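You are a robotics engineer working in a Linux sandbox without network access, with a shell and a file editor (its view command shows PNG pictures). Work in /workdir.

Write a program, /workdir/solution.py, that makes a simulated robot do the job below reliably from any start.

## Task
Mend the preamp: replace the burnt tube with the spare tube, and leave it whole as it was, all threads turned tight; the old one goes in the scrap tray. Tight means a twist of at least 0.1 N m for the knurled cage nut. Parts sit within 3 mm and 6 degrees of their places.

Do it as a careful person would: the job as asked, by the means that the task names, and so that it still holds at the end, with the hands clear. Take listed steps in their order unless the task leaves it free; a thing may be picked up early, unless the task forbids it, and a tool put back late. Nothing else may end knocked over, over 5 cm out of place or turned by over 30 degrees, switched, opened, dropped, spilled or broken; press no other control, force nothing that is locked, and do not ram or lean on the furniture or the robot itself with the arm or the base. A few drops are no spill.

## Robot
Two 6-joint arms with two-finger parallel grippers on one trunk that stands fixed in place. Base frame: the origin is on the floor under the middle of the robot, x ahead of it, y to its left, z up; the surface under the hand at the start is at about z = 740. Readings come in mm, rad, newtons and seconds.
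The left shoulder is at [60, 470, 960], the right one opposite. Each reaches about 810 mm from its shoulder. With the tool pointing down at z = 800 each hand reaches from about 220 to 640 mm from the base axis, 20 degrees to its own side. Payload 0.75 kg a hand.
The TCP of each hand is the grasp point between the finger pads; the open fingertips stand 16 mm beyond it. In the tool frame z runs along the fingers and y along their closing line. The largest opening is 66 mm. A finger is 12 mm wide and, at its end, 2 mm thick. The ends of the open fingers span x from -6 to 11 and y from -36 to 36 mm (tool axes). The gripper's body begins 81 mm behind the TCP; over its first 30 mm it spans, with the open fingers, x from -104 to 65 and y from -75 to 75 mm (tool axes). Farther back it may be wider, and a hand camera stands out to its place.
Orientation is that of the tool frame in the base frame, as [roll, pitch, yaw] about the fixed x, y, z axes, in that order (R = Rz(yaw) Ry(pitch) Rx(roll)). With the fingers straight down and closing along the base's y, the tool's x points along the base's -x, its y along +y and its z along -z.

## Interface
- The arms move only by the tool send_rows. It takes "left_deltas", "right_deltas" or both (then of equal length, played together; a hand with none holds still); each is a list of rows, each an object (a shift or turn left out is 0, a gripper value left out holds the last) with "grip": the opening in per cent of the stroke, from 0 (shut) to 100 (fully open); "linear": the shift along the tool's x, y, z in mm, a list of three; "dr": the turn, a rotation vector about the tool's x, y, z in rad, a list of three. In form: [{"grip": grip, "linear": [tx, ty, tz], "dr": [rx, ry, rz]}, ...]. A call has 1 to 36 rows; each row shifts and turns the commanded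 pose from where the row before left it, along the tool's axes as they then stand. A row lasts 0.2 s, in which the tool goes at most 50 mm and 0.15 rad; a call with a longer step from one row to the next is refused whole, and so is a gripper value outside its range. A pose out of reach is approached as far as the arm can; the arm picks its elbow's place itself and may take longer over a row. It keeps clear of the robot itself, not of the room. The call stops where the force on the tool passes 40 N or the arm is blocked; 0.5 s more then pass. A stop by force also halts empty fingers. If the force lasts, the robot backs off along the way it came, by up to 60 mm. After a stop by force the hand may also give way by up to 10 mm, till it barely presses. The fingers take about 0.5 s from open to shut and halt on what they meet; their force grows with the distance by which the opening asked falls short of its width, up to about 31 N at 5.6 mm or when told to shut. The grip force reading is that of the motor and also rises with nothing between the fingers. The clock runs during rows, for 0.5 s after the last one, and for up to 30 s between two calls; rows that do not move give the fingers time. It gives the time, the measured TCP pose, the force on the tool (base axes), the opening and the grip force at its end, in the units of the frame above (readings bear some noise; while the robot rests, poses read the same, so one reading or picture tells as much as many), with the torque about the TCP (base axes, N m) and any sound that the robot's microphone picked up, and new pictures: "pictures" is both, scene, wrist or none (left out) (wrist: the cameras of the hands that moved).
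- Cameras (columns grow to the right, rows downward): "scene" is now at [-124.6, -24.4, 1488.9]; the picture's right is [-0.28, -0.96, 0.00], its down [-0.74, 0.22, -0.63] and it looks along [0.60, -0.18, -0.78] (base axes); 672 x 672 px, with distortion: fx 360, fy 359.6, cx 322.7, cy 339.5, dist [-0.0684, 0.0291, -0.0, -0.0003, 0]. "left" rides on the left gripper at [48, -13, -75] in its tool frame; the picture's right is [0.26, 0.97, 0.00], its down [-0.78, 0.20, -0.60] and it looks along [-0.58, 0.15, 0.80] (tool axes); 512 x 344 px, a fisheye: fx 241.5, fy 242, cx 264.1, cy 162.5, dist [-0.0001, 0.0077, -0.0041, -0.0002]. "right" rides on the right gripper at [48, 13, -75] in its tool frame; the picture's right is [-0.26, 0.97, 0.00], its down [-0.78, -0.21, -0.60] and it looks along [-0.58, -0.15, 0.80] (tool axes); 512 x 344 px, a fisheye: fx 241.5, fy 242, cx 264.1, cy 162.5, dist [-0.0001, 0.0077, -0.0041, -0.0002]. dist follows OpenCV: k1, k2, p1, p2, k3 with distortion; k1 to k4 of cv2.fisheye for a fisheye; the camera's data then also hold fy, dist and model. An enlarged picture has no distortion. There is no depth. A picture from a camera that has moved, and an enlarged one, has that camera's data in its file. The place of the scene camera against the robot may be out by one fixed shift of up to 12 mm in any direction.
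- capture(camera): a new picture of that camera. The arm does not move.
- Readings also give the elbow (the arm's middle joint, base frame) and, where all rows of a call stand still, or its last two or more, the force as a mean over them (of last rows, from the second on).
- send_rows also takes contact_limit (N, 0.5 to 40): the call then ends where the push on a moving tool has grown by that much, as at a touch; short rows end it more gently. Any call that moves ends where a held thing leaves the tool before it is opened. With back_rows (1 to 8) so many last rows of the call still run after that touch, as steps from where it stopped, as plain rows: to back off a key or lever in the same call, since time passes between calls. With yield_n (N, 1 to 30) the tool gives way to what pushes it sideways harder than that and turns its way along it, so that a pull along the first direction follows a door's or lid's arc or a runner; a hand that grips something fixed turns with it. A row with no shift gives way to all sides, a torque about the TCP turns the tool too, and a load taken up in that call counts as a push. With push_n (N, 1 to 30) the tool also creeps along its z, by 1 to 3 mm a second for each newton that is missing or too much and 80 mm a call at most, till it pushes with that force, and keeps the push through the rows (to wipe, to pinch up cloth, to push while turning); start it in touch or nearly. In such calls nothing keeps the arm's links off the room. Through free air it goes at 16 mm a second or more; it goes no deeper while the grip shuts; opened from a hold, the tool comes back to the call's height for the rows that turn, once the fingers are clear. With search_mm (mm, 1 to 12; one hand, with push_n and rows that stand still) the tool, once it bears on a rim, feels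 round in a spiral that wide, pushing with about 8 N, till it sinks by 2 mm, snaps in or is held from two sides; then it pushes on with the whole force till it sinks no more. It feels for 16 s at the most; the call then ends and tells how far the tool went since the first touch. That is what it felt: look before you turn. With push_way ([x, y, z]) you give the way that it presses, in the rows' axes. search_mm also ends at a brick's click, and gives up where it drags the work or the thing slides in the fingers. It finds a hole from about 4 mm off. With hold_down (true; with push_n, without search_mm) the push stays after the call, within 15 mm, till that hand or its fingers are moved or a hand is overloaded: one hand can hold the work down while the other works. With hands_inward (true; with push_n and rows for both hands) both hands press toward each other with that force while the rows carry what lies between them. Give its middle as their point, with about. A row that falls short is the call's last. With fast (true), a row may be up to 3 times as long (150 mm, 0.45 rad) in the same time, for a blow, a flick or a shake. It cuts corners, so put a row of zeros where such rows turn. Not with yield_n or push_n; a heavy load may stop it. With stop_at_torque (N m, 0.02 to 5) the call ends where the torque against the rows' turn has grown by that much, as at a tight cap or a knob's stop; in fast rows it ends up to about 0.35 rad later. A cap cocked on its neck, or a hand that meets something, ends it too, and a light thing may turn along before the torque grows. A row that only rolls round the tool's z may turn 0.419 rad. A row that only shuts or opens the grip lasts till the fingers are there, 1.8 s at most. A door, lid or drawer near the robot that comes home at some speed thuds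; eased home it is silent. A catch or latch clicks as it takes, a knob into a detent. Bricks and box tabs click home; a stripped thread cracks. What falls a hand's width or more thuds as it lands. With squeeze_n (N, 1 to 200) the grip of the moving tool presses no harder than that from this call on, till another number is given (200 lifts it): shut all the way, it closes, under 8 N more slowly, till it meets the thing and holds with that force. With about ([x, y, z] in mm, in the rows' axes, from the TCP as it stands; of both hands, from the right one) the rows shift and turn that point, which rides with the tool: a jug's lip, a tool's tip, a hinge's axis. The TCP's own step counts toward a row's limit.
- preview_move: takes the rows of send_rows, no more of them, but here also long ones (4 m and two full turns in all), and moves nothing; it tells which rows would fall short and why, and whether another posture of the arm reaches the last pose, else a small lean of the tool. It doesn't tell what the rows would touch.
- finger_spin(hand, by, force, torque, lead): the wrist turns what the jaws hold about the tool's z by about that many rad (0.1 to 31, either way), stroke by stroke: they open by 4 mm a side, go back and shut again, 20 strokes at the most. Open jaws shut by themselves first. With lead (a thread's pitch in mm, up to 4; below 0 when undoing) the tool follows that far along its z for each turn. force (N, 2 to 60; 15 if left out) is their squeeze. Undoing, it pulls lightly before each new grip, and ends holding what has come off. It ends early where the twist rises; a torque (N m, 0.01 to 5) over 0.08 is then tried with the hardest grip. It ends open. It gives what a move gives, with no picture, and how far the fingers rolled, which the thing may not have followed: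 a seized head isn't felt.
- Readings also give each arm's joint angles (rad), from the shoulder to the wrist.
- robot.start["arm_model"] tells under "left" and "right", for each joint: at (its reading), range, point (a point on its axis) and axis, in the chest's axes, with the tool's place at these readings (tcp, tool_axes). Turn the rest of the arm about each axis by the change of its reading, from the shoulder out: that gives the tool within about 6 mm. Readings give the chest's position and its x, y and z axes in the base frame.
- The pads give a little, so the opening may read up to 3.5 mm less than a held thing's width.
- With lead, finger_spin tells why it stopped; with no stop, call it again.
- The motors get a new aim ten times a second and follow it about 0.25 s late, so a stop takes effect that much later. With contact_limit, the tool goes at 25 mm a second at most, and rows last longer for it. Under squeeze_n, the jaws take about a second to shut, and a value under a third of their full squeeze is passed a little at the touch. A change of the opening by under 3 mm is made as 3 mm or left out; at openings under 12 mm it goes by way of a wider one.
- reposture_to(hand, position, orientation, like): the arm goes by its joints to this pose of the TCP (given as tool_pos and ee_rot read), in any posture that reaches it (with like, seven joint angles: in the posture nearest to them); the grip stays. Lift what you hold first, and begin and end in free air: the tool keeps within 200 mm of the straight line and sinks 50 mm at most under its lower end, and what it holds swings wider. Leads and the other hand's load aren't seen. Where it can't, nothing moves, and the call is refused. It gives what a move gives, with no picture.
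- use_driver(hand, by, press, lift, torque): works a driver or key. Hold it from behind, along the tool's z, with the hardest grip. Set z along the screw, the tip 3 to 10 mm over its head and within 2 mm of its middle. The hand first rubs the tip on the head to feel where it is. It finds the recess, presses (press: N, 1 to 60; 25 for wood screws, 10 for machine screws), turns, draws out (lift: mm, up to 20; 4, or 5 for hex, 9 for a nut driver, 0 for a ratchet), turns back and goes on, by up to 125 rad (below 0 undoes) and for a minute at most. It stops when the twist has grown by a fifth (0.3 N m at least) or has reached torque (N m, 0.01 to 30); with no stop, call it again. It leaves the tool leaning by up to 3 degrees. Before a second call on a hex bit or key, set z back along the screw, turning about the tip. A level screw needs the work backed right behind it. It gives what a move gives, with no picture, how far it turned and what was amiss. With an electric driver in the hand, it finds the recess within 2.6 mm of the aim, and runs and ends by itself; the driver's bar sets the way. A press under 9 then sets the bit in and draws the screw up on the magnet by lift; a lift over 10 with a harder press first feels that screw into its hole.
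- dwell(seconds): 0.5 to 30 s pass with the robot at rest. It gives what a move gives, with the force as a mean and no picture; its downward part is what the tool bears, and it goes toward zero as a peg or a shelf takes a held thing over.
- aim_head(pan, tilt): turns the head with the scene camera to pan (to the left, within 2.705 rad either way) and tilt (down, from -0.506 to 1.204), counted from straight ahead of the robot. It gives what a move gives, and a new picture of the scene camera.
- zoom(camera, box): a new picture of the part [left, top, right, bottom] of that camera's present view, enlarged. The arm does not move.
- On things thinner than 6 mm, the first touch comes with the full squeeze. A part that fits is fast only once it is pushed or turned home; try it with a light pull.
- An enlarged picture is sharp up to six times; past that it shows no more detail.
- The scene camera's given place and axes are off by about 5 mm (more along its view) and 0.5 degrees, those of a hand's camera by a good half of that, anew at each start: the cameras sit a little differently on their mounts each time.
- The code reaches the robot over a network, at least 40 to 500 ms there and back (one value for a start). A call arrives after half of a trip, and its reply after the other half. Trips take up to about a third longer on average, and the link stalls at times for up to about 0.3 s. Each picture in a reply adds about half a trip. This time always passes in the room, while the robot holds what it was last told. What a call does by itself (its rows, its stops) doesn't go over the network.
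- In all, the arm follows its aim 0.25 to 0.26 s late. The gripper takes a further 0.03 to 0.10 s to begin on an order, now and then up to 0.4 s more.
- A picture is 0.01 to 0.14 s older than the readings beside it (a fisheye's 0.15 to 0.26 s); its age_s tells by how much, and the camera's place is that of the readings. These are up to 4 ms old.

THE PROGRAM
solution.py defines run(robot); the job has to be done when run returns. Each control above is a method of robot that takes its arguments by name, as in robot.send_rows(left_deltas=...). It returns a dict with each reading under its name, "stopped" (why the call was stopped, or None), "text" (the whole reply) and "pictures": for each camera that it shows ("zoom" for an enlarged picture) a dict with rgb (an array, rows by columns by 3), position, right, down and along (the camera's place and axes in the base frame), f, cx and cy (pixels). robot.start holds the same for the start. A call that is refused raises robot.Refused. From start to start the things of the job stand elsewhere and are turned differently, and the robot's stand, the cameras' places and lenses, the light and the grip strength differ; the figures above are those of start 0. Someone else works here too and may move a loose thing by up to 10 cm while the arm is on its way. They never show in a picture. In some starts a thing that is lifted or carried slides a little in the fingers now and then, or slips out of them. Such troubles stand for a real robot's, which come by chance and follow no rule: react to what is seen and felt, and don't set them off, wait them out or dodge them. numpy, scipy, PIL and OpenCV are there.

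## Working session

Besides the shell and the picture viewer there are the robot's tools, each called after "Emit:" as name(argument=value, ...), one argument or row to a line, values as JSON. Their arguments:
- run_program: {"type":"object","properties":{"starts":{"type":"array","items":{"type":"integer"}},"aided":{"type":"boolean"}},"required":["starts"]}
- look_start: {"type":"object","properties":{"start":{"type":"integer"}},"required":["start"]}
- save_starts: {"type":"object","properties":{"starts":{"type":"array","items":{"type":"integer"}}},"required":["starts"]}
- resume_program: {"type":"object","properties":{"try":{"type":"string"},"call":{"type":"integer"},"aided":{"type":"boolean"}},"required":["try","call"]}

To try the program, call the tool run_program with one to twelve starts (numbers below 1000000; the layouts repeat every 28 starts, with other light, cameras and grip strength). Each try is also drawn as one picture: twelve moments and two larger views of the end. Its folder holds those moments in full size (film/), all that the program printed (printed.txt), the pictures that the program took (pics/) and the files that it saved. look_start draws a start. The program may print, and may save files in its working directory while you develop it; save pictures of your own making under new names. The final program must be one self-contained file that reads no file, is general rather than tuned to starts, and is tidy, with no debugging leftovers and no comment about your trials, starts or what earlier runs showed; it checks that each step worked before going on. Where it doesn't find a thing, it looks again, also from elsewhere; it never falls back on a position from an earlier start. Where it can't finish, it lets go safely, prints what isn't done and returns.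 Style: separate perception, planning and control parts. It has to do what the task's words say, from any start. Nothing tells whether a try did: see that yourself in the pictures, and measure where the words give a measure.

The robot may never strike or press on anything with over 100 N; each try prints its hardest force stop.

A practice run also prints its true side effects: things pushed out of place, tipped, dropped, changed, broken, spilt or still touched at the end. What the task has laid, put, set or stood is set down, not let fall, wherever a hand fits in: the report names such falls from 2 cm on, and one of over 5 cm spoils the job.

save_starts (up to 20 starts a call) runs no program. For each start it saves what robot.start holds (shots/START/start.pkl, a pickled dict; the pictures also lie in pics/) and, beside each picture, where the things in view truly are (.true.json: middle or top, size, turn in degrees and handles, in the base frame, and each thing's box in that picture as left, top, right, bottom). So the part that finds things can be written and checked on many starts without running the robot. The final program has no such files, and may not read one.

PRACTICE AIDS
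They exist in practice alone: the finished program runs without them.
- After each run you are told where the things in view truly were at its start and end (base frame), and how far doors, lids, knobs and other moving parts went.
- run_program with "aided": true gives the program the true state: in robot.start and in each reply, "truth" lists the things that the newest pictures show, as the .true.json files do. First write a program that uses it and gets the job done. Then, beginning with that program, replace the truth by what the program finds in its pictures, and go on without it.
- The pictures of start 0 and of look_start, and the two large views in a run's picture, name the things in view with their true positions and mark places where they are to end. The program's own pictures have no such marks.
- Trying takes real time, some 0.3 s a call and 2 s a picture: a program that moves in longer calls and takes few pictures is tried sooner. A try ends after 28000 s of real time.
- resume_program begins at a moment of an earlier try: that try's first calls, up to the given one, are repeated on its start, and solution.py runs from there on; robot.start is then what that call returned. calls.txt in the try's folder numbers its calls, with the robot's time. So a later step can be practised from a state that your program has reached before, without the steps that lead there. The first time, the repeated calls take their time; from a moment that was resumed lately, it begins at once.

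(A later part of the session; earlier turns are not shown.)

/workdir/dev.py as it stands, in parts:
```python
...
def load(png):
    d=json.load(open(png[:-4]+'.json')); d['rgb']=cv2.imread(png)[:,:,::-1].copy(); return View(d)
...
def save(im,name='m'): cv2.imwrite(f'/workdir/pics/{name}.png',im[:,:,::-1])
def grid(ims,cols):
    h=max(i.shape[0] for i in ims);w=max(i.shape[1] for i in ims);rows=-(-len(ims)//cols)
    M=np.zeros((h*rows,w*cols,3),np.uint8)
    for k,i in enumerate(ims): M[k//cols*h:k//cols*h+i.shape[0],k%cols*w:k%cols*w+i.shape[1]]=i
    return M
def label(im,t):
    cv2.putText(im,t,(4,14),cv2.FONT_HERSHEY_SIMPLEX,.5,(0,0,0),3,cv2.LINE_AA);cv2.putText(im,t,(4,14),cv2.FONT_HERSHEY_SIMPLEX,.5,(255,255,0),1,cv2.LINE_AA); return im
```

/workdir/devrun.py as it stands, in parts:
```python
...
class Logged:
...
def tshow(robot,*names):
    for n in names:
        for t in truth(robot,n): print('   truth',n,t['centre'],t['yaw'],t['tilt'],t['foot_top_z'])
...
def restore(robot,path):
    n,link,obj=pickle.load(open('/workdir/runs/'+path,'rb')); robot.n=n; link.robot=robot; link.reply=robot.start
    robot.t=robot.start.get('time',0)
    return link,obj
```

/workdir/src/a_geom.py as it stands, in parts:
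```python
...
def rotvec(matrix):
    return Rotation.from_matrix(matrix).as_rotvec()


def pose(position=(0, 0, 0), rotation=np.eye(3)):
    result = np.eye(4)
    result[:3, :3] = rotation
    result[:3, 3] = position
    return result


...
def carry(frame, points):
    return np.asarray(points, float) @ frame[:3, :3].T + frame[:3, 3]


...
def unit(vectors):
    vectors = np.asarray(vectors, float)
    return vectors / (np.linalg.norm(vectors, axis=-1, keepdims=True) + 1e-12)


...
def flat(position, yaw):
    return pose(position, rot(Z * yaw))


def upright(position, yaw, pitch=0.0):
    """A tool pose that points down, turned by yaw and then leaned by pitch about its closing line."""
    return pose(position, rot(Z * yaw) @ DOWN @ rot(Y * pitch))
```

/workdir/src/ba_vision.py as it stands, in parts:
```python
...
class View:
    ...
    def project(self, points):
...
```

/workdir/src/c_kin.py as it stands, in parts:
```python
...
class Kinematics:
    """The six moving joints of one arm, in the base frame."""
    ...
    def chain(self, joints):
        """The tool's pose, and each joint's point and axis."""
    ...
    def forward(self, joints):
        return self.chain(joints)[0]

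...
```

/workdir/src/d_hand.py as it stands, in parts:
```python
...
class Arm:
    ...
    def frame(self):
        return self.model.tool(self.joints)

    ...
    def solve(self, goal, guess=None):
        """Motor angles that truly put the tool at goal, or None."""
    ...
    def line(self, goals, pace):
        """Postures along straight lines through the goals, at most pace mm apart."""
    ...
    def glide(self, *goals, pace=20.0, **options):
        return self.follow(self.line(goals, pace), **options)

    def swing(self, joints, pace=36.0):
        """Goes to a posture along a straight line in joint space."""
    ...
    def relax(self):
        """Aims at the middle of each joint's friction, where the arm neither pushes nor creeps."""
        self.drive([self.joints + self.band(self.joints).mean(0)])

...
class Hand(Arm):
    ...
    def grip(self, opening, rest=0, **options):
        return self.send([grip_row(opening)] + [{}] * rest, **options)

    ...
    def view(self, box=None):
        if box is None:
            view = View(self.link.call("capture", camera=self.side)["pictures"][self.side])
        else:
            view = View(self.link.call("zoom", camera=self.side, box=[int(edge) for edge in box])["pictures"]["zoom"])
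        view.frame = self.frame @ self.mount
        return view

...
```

View /workdir/pics/m.png

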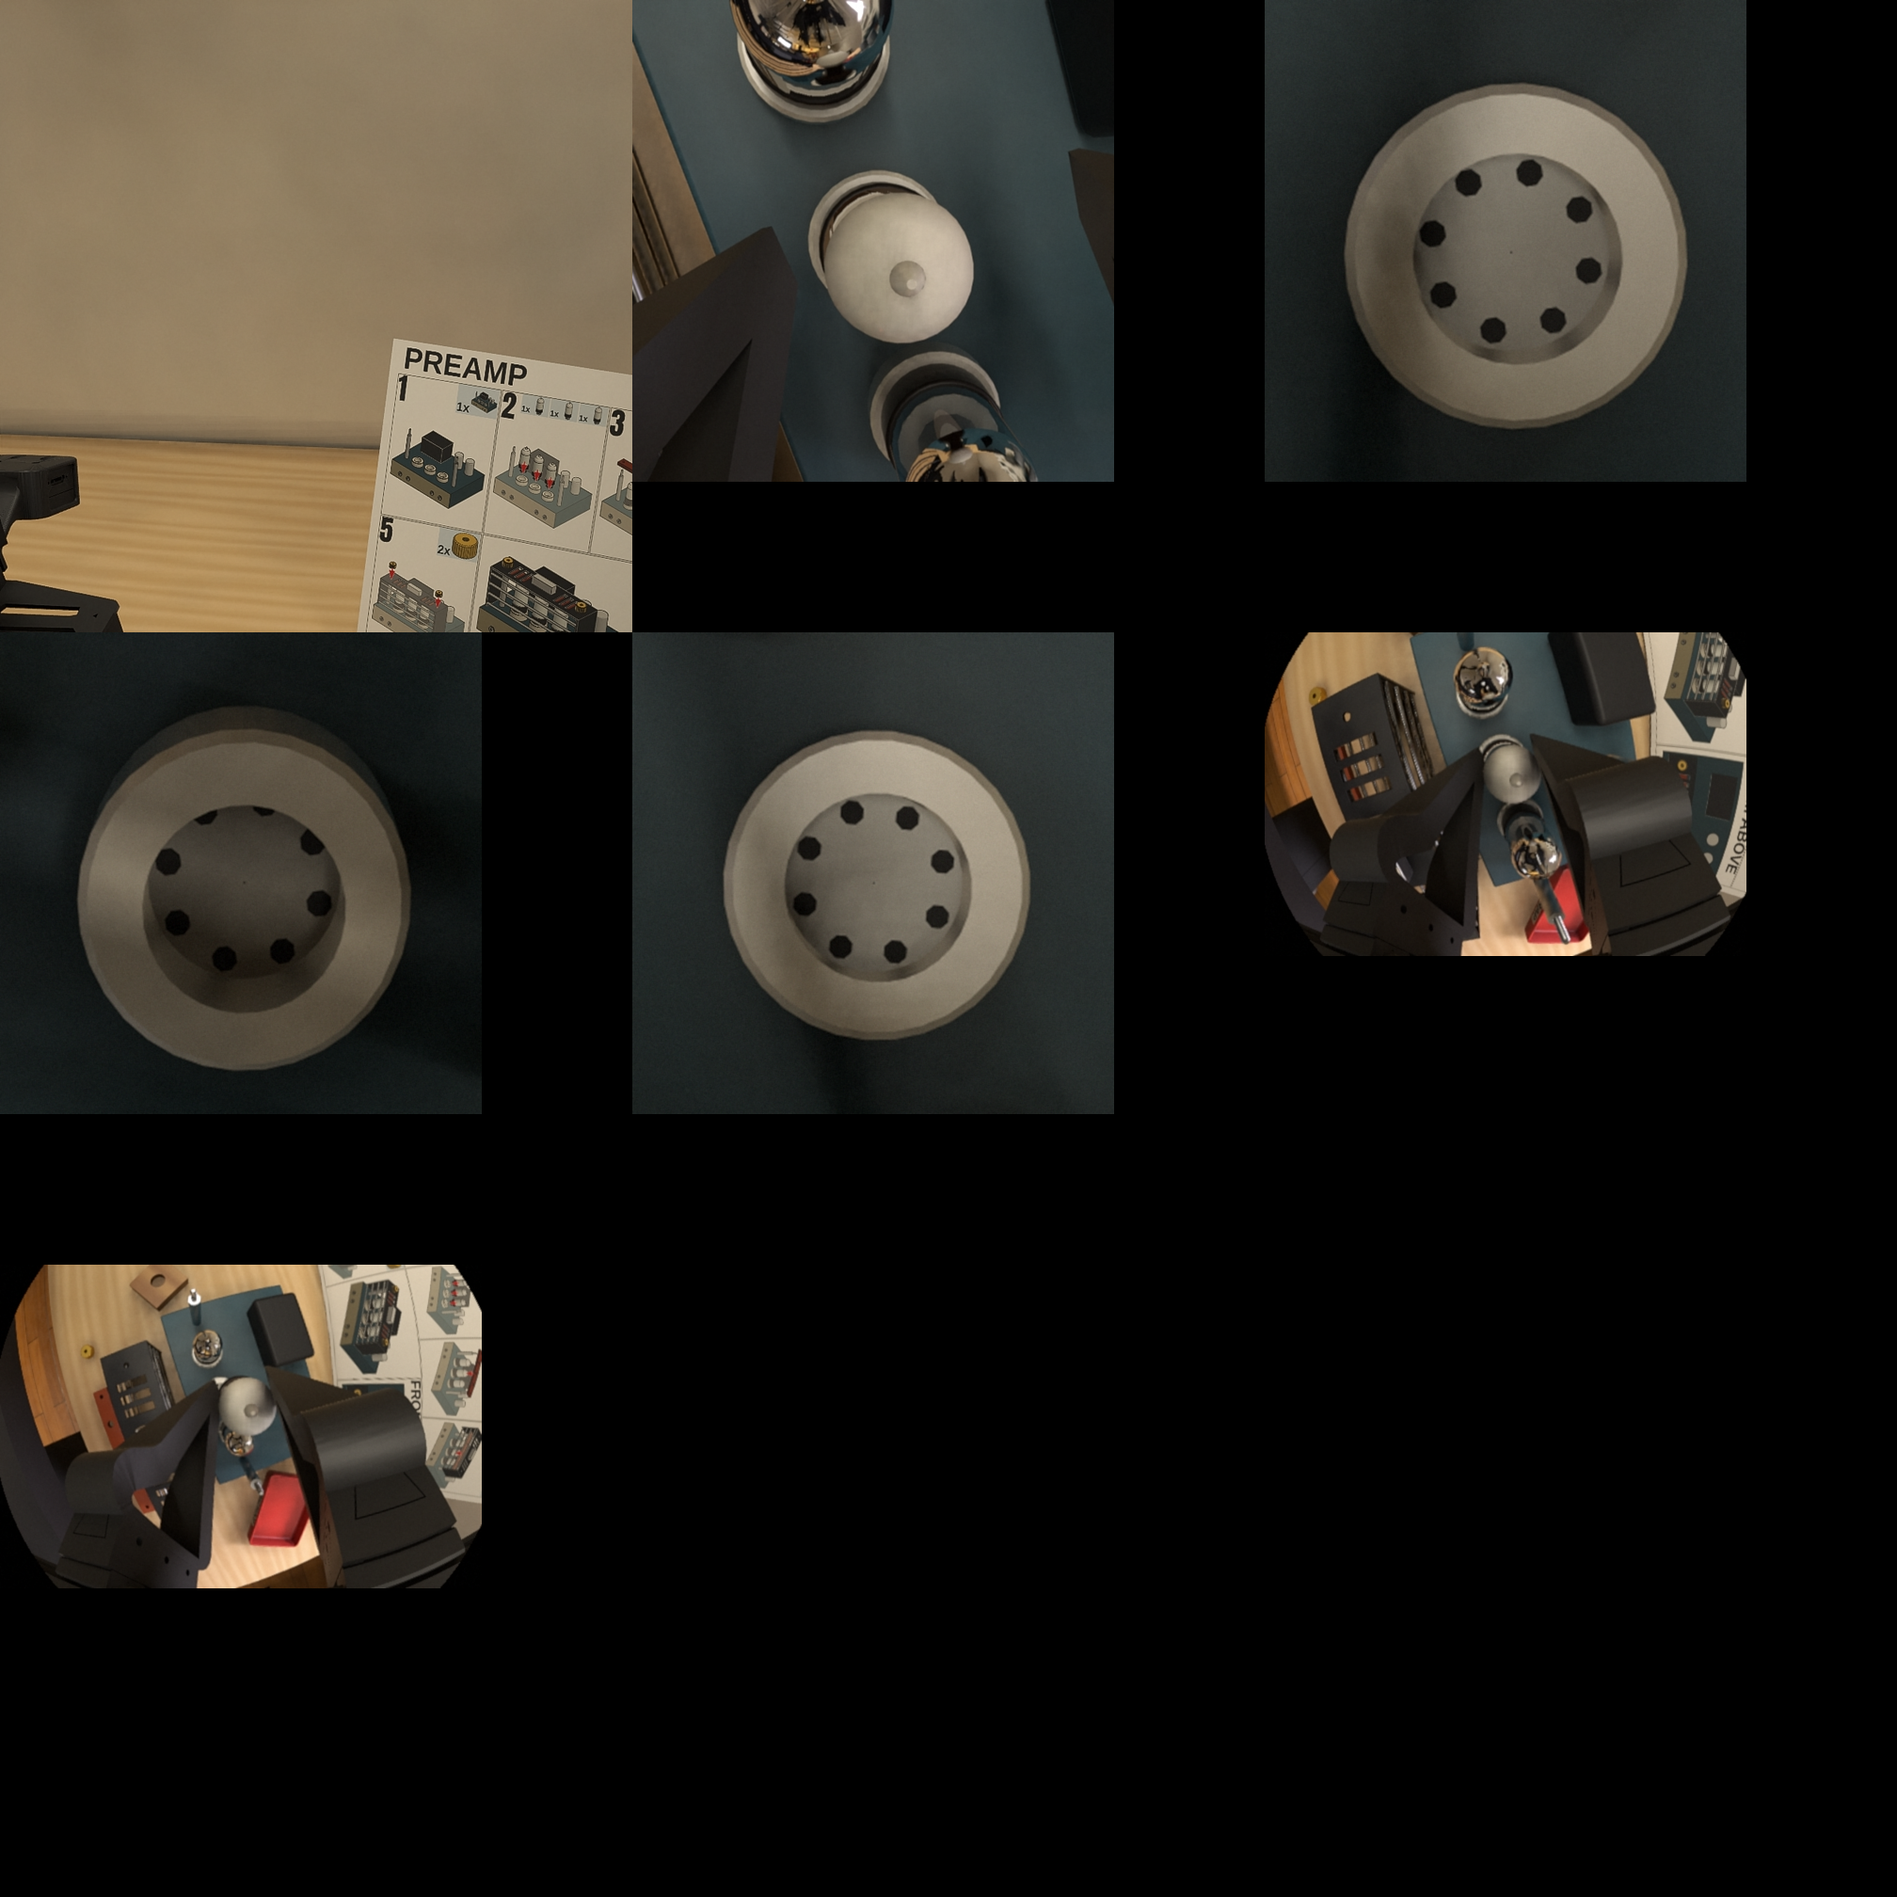

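View /workdir/runs/019_start2/film.png

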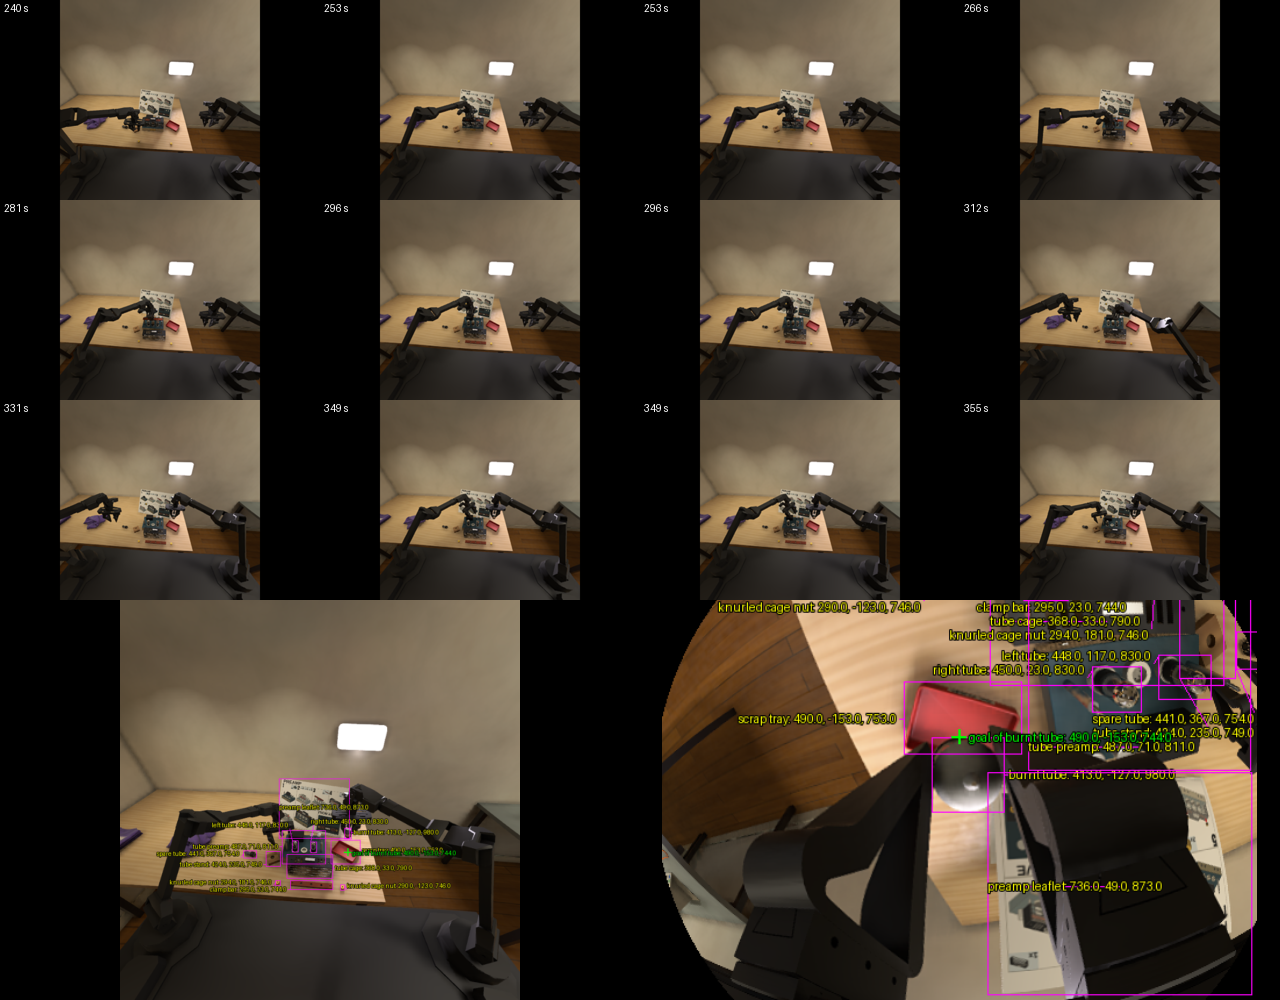

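```bash
cd /workdir
nproc; free -g | head -2; python3 - <<'EOF'
from dev import *
ims=[]
for n in range(14):
    v=load(glob.glob(f'shots/{n}/pics/*scene.png')[0])
    xs,ys=np.meshgrid(np.arange(900,100,-2.5),np.arange(950,-500,-2.5),indexing='ij')
    u=v.project(np.stack([xs,ys,0*xs+740],-1))
    im=cv2.remap(v.rgb,u[...,0].astype(np.float32),u[...,1].astype(np.float32),cv2.INTER_CUBIC)
    for sy in (470,-470): cv2.circle(im,(int((950-sy)/2.5),int((900-60)/2.5)),int(580/2.5),(0,255,255),1)
    ims.append(label(im,f'{n} eye {v.eye.round()}'))
save(grid(ims,3))
EOF
```

```text
2
               total        used        free      shared  buff/cache   available
Mem:               3           0           3           0           0           3
```

View /workdir/pics/m.png

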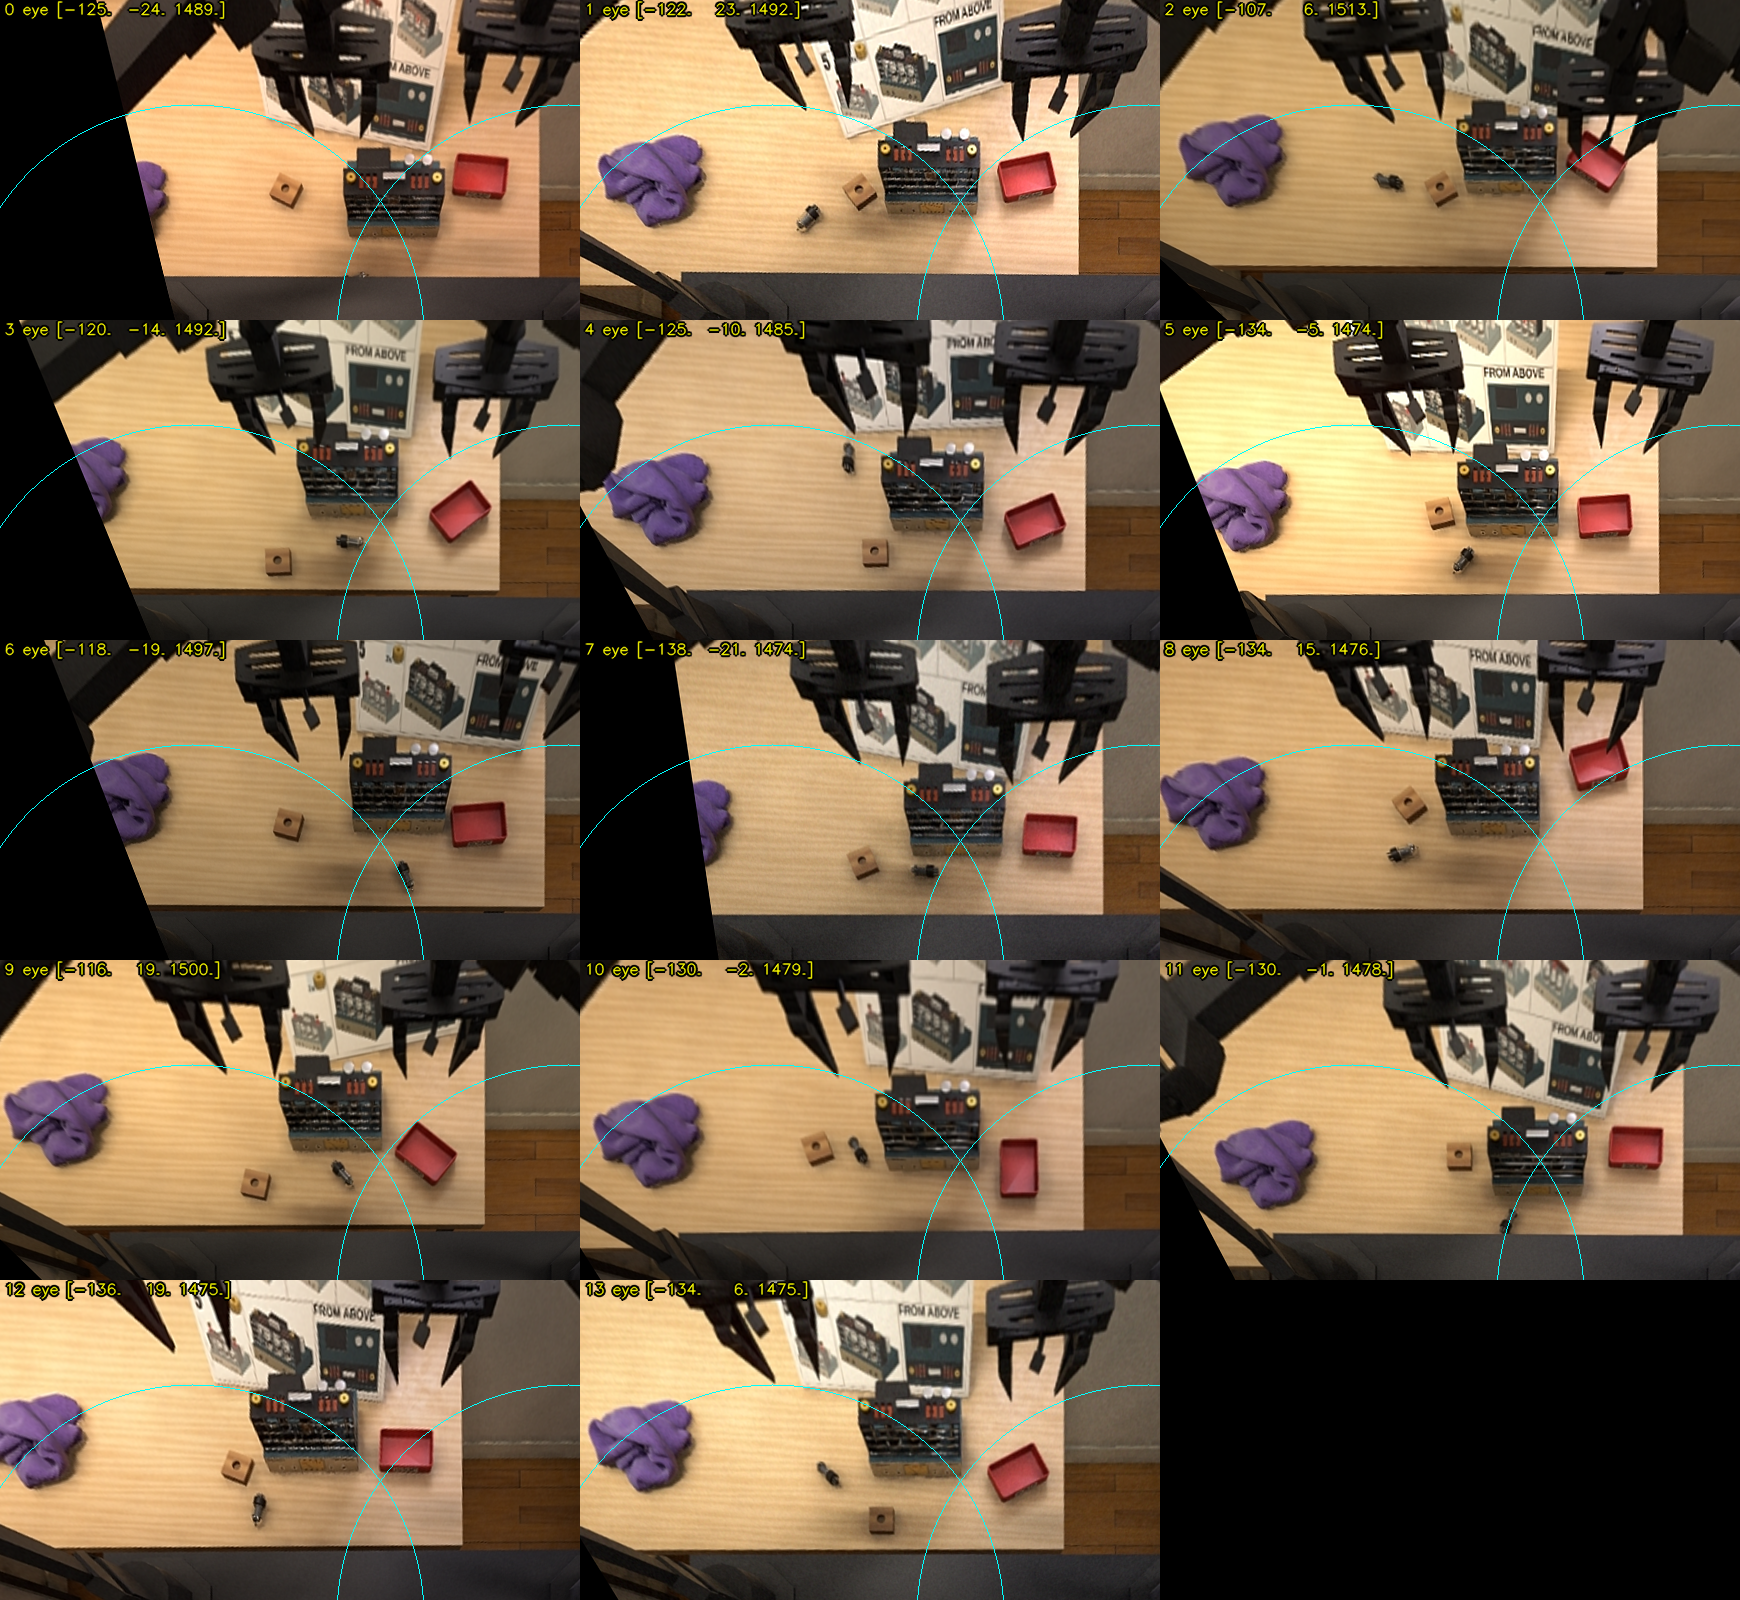

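```bash
cd /workdir && python3 - <<'EOF'
from dev import *
np.set_printoptions(precision=3,suppress=True)
for n in (0,7):
  s=pickle.load(open(f'shots/{n}/start.pkl','rb'))
  chest = pose(s["chest position"], np.array(s["chest axes"], float).T)
  for side in ('left','right'):
    k=Kinematics(s['arm_model'][side],chest)
    t,p,a=k.chain(np.zeros(6))
    print(n,side); print(np.c_[p,a,k.limits]); print(t[:3])
print([k for k in s])
EOF
```

```text
0 left
[[  60.     470.1    912.       0.       0.      -1.      -3.054    3.054]
 [  60.     470.1    960.1      0.       1.       0.      -1.815    1.222]
 [ 119.566  470.131 1260.12     0.       1.       0.       0.035    3.107]
 [ 119.672  470.051 1460.126   -0.      -0.      -1.      -3.054    3.054]
 [ 119.66   470.102 1560.08     0.       1.       0.      -1.833    2.199]
 [ 119.649  470.068 1664.791   -0.       0.      -1.      -3.054    3.054]]
[[   1.       0.001   -0.001  119.552]
 [  -0.001    1.      -0.     470.05 ]
 [   0.001    0.       1.    1759.801]]
0 right
[[  60.    -469.9    912.1      0.       0.       1.      -3.054    3.054]
 [  60.    -469.9    960.1      0.       1.       0.      -1.815    1.222]
 [ 119.512 -469.911 1260.124    0.       1.       0.       0.035    3.107]
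 [ 119.536 -469.955 1460.151    0.      -0.       1.      -3.054    3.054]
 [ 119.548 -469.906 1560.171   -0.       1.       0.      -1.833    2.199]
 [ 119.593 -469.899 1664.875   -0.      -0.       1.      -3.054    3.054]]
[[   1.      -0.001   -0.001  119.483]
 [   0.001    1.      -0.    -469.899]
 [   0.001    0.       1.    1759.878]]
7 left
[[  60.     470.     912.       0.       0.      -1.      -3.054    3.054]
 [  60.     470.     960.1     -0.       1.       0.      -1.815    1.222]
 [ 119.54   469.954 1260.119   -0.       1.       0.       0.035    3.107]
 [ 119.543  470.009 1460.055   -0.      -0.      -1.      -3.054    3.054]
 [ 119.596  470.045 1560.091    0.       1.      -0.      -1.833    2.199]
 [ 119.574  469.961 1664.801   -0.      -0.      -1.      -3.054    3.054]]
[[   1.       0.001   -0.001  119.523]
 [  -0.001    1.       0.     469.99 ]
 [   0.001   -0.       1.    1759.81 ]]
7 right
[[  60.    -470.     912.1      0.       0.       1.      -3.054    3.054]
 [  60.    -470.     960.1      0.       1.       0.      -1.815    1.222]
 [ 119.546 -470.017 1260.108    0.       1.       0.       0.035    3.107]
 [ 119.512 -470.039 1460.12     0.      -0.       1.      -3.054    3.054]
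 [ 119.549 -470.024 1560.165    0.       1.       0.      -1.833    2.199]
 [ 119.617 -470.018 1664.874   -0.      -0.       1.      -3.054    3.054]]
[[   1.      -0.001   -0.001  119.528]
 [   0.001    1.      -0.    -469.985]
 [   0.001    0.       1.    1759.882]]
['stopped', 'text', 'time', 'left_tool_pos', 'left_ee_rot', 'left_wrist_force', 'left_ft_torque', 'left_grip_width', 'left_grip_force', 'left_joint angles', 'left_elbow', 'right_tool_pos', 'right_ee_rot', 'right_wrist_force', 'right_ft_torque', 'right_grip_width', 'right_grip_force', 'right_joint angles', 'right_elbow', 'chest position', 'chest axes', 'head pan, tilt', 'pictures', 'arm_model']
```

```bash
cd /workdir && cat > solution.py <<'EOF'
import sys; sys.path.insert(0,'/workdir')
from devrun import *
def run(robot):
    robot=Logged(robot); link,(marks,cage,bar)=restore(robot,'019_start2/ck_pulled.pkl'); L,R=link.hands
    ch=marks[0]; P=ch.frame; c=P[:3,3]
    def keep(v,tag=''):
        pickle.dump((v,L.frame,R.frame,L.joints,R.joints,L.opening,R.opening),open(f'view{robot.n:03}.pkl','wb')); print('view',robot.n,tag); return v
    def zoom(H,p,half,tag=''):
        vv=copy.copy(H.last); vv.frame=H.frame@H.mount; u=vv.project(np.array(p,float)); u=np.clip(u,half,[512-half,344-half])
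        return keep(H.view((u[0]-half,u[1]-half,u[0]+half,u[1]+half)),tag)
    def aimcam(H,eye,target,up=Z):
        z=unit(np.array(target,float)-eye); x=unit(np.cross(-up,z)); 
        look=pose(eye,np.c_[x,np.cross(z,x),z])@pose(rotation=rot(X*-0.0))
        return look@inv(H.mount)
    R.swing(R.solve(upright((350,-100,1020),0))); R.relax()
    L.grip(66)
    G=upright((330,200,1130),90*DEG,55*DEG)
    G=upright((330,180,1060),-90*DEG,-50*DEG)
    print(L.solve(G))
    L.swing(L.solve(G)); L.relax(); L.last=L.view()
    for yaw in (0,90,-90):
        R.swing(R.solve(upright((350,-100,1020),yaw*DEG))); R.relax()
        keep(L.view(),'hand'); zoom(L,R.position+Z*60,150,'hand'); zoom(L,R.position-Z*25,45,'tube'); tshow(robot,'burnt tube')
    R.swing(R.solve(upright((250,-480,1080),0)))
    L.swing(L.solve(upright((400,330,1000),0)))
    for name in ('spare tube','tube stand'):
        p=np.array({'spare tube':(441,367,754.),'tube stand':(424,235,749.)}[name])
        for yaw,pitch in ((0,15),(70,25),(-110,-10)) if name=='spare tube' else ((90,15),):
            L.swing(L.solve(upright(p+Z*170,yaw*DEG,pitch*DEG))); L.glide(upright(p+Z*75,yaw*DEG,pitch*DEG)); L.relax(); keep(L.view(),name); zoom(L,p,70,name)
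            L.glide(upright(p+Z*170,yaw*DEG,pitch*DEG))
    for p,yaw,pitch in (((400,330,950),180,-25),((330,330,900),180,-25),((300,400,820),180,-35)):
        L.swing(L.solve(upright(p,yaw*DEG-0.3,pitch*DEG))); L.relax(); keep(L.view(),'plate')
    L.swing(L.solve(upright((300,200,1000),0)))
    for yaw in (0,90):
      for x in (100,180,200,220,240,260):
        rows=[]; f=L.kinematics.forward(L.aim)
        for g in [upright((x,200,1000),yaw*DEG)]+[upright((x,200,z),yaw*DEG) for z in range(960,740,-10)]:
            s=inv(f)@g; rows.append({'linear':s[:3,3].tolist(),'dr':rotvec(s[:3,:3]).tolist()}); f=g
        print(yaw,x); robot.preview_move(left_deltas=rows)
EOF
```

```text
(no output)
```

Emit:
resume_program(
  try="019_start2",
  call=237,
  aided=true,
)

```text
start 2: the program crashed; ended at 391 s after 47 calls; force stops 0; side effects: pa burnt is still touched; picture: runs/020_start2/film.png
truly, at the start (base frame, mm): clamp bar middle [457.0, 60.0, 868.0], turned -90.0 degrees; tube cage middle [457.0, 60.0, 841.0], turned -90.0 degrees; left tube middle [457.0, 107.0, 830.0], turned -90.0 degrees; spare tube middle [441.0, 367.0, 754.0], turned 161.0 degrees; right tube middle [457.0, 13.0, 830.0], turned -90.0 degrees; knurled cage nut middle [457.0, 148.0, 881.0], turned -90.0 degrees; knurled cage nut middle [457.0, -28.0, 881.0], turned -90.0 degrees; burnt tube middle [457.0, 60.0, 830.0], turned -90.0 degrees; scrap tray top [490.0, -153.0, 744.0], turned -123.0 degrees; tube stand middle [424.0, 235.0, 749.0], turned -60.0 degrees; scrap tray middle [490.0, -153.0, 753.0], turned -123.0 degrees; tube preamp middle [495.0, 60.0, 811.0], turned -90.0 degrees
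truly, at the end (base frame, mm): clamp bar middle [295.0, 23.0, 744.0], turned -91.0 degrees; tube cage middle [368.0, 33.0, 790.0], turned -92.0 degrees; left tube middle [457.0, 107.0, 830.0], turned -90.0 degrees; spare tube middle [441.0, 367.0, 754.0], turned 161.0 degrees; right tube middle [456.0, 13.0, 830.0], turned -90.0 degrees; knurled cage nut middle [294.0, 181.0, 746.0], turned -111.0 degrees; knurled cage nut middle [290.0, -123.0, 746.0], turned -179.0 degrees; burnt tube middle [263.0, -486.0, 1055.0], turned 2.0 degrees; scrap tray top [490.0, -153.0, 744.0], turned -123.0 degrees; tube stand middle [424.0, 235.0, 749.0], turned -60.0 degrees; tube preamp middle [494.0, 60.0, 811.0], turned -90.0 degrees; preamp leaflet middle [736.0, 49.0, 873.0], turned -103.0 degrees; scrap tray middle [490.0, -153.0, 753.0], turned -123.0 degrees
[ 0.48 -0.12  1.95  0.86  1.1  -1.51]
view 246 hand
view 247 hand
view 248 tube
   truth burnt tube [365.0, -106.0, 994.0] 2.0 27 [951.0, 1037.0]
view 251 hand
view 252 hand
view 253 tube
   truth burnt tube [356.0, -85.0, 994.0] 92.0 26 [951.0, 1037.0]
view 256 hand
view 257 hand
view 258 tube
   truth burnt tube [345.0, -116.0, 997.0] -88.0 27 [954.0, 1041.0]
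view 264 spare tube
view 265 spare tube
view 270 spare tube
view 271 spare tube
view 276 spare tube
view 277 spare tube
view 282 tube stand
view 283 tube stand
Traceback (most recent call last):
  File "solution.py", line 32, in run
    L.swing(L.solve(upright(p,yaw*DEG-0.3,pitch*DEG))); L.relax(); keep(L.view(),'plate')
    ~~~~~~~^^^^^^^^^^^^^^^^^^^^^^^^^^^^^^^^^^^^^^^^^^^
  File "/workdir/src/d_hand.py", line 187, in swing
    way = joints - self.joints
          ~~~~~~~^~~~~~~~~~~~~
TypeError: unsupported operand type(s) for -: 'NoneType' and 'float'
```

```bash
cd /workdir && python3 - <<'EOF'
from dev import *
def V(n): return pickle.load(open(f'runs/020_start2/view{n}.pkl','rb'))
def boxlines(im,v,f,xs,ys,zs,col):
    cs=np.array([(x,y,z) for x in xs for y in ys for z in zs],float)
    for i in range(8):
        for j in range(i):
            if (cs[i]!=cs[j]).sum()==1:
                u=v.project(carry(f,np.linspace(cs[i],cs[j],8))); cv2.polylines(im,[np.int32(u)],False,col,1,cv2.LINE_AA)
ims=[]
for n in (247,252,257):
    v,l,r=V(n)[:3]; im=v.rgb.copy(); im=np.uint8(255*(im/255)**.6)
    boxlines(im,v,r,(-45,65),(-75,75),(-81,-111),(0,255,0)); boxlines(im,v,r,(-104,-45),(-25,25),(-81,-135),(255,255,0)); boxlines(im,v,r,(-35,35),(-35,35),(-111,-220),(0,255,255))
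    ims.append(im)
for n in (248,253,258,265,271,277): ims.append(V(n)[0].rgb)
save(grid(ims,3))
EOF
```

```text
(no output)
```

View /workdir/pics/m.png

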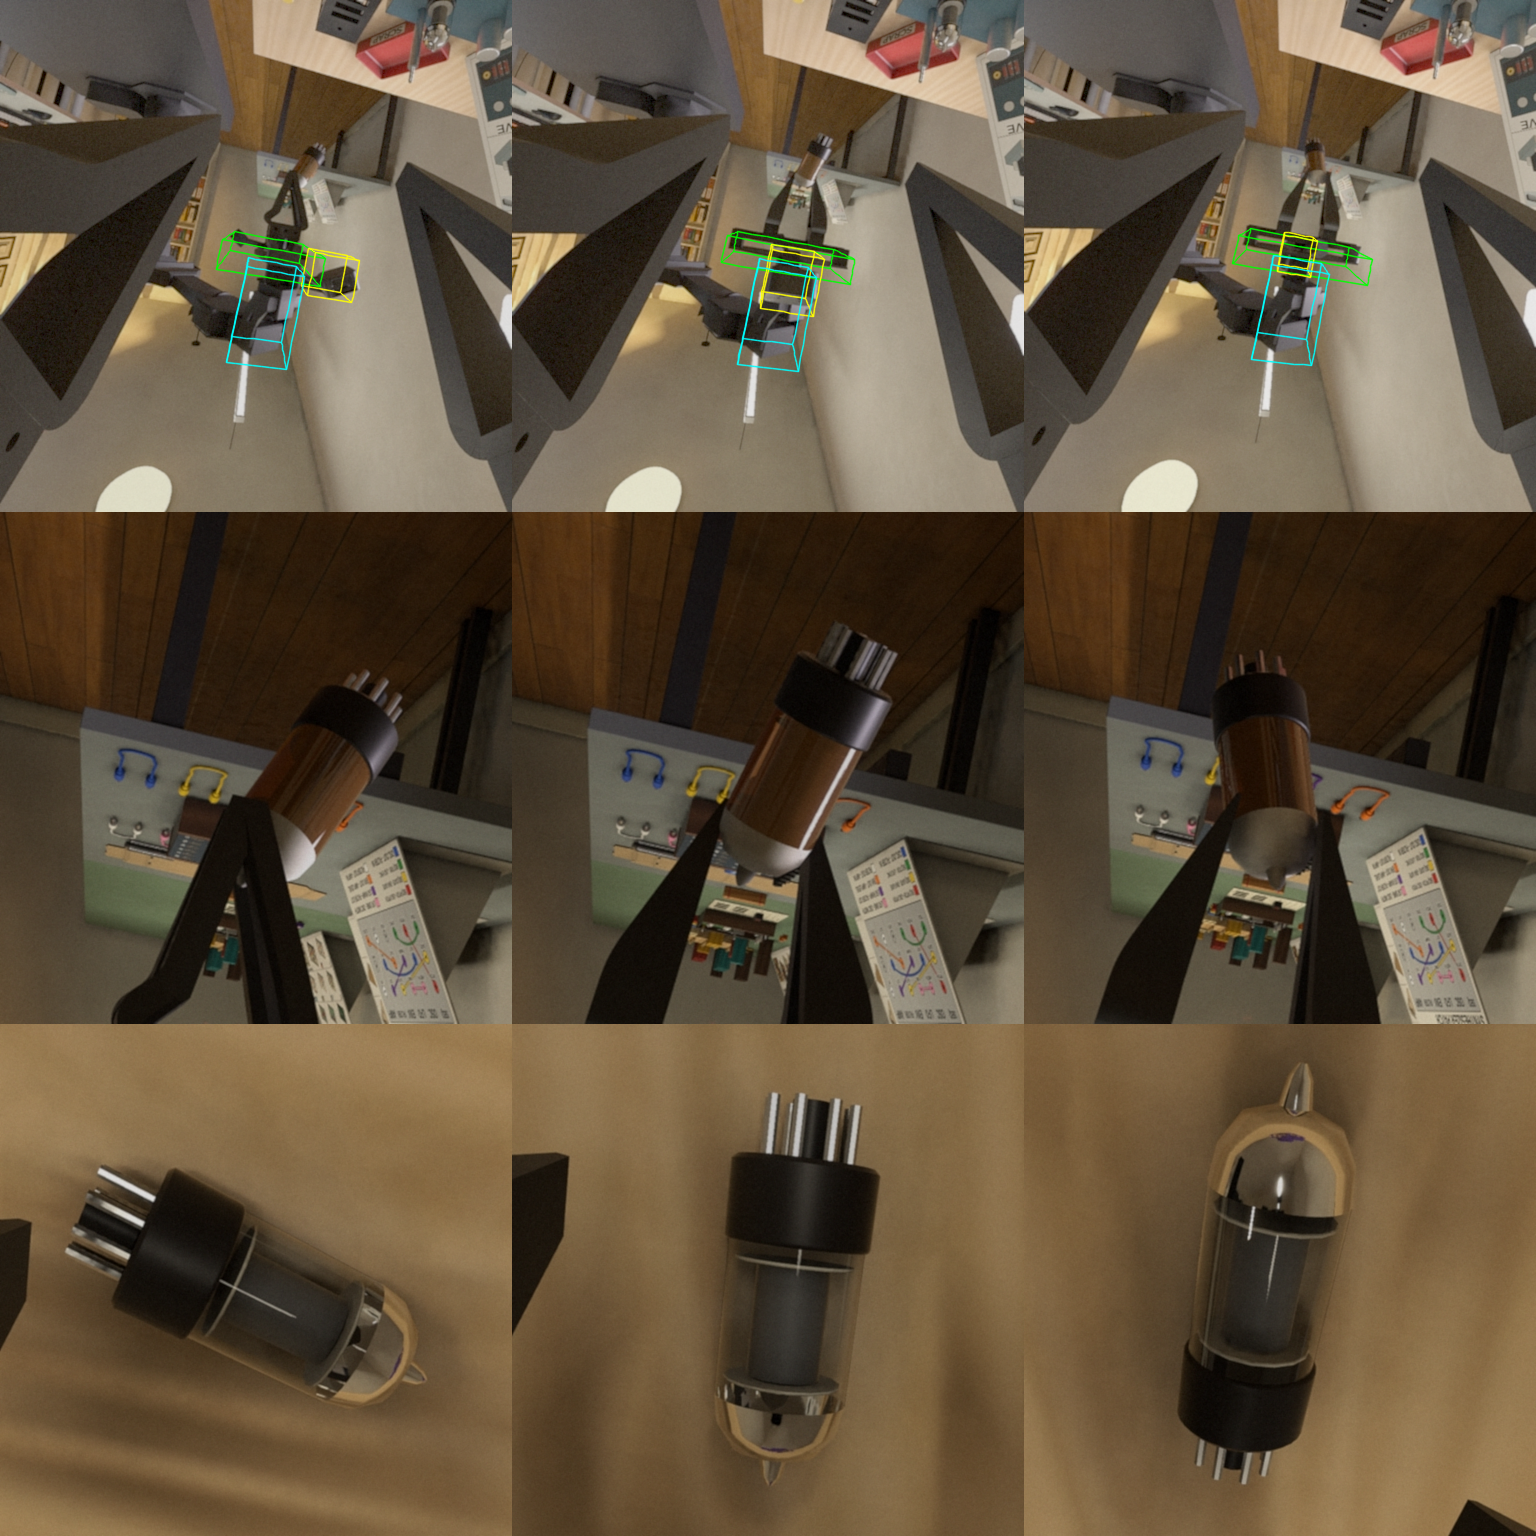

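```bash
cd /workdir && python3 - <<'EOF'
from dev import *
def V(n): return pickle.load(open(f'runs/020_start2/view{n}.pkl','rb'))
ims=[]
# side-on rectified pictures of the hand in its own frame
for n,ax in ((247,0),(252,1),(257,1)):
    v,l,r=V(n)[:3]
    a,z=np.meshgrid(np.arange(-130,130,.5),np.arange(-260,40,.5))
    P=np.zeros(a.shape+(3,));P[...,ax]=a;P[...,2]=z
    u=v.project(carry(r,P)).astype(np.float32); im=cv2.remap(v.rgb,u[...,0],u[...,1],cv2.INTER_CUBIC); im=np.uint8(255*(im/255)**.5)
    for g in range(-120,130,20): cv2.line(im,(2*(g+130),0),(2*(g+130),8),(255,0,0),1); cv2.putText(im,str(g),(2*(g+130)-10,20),0,.3,(255,0,0))
    for g in range(-240,40,20): cv2.line(im,(0,2*(g+260)),(520,2*(g+260)),(0,255,0),1) if g in(-80,0,-200) else None; cv2.putText(im,str(g),(0,2*(g+260)),0,.3,(255,0,0))
    print(carry(inv(r),v.eye)); ims.append(im)
# tube rectified
for n in (265,271,277):
    v=V(n)[0]; F=flat((441,367,754),(161-90)*DEG)
    a,b=np.meshgrid(np.arange(-52,52,.2),np.arange(-40,40,.2))
    u=v.project(carry(F,np.stack([a,b,0*a],-1))).astype(np.float32); im=cv2.remap(v.rgb,u[...,0],u[...,1],cv2.INTER_CUBIC); im=np.uint8(255*(im/255)**.7)
    for g in range(-50,52,10): cv2.line(im,(5*(g+52),0),(5*(g+52),400),(0,255,0),1)
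    for g in range(-30,40,10): cv2.line(im,(0,5*(g+40)),(10,5*(g+40)),(0,255,0),1)
    print(carry(inv(F),v.eye)); ims.append(im)
save(grid(ims,3)[:1000])
EOF
```

```text
[ 36.17 371.06 -49.96]
[-368.42   34.55  -53.78]
[372.1  -35.22 -46.45]
[-22.43  19.26 158.47]
[-10.32 -13.32 160.54]
[ 57.32  17.25 140.72]
```

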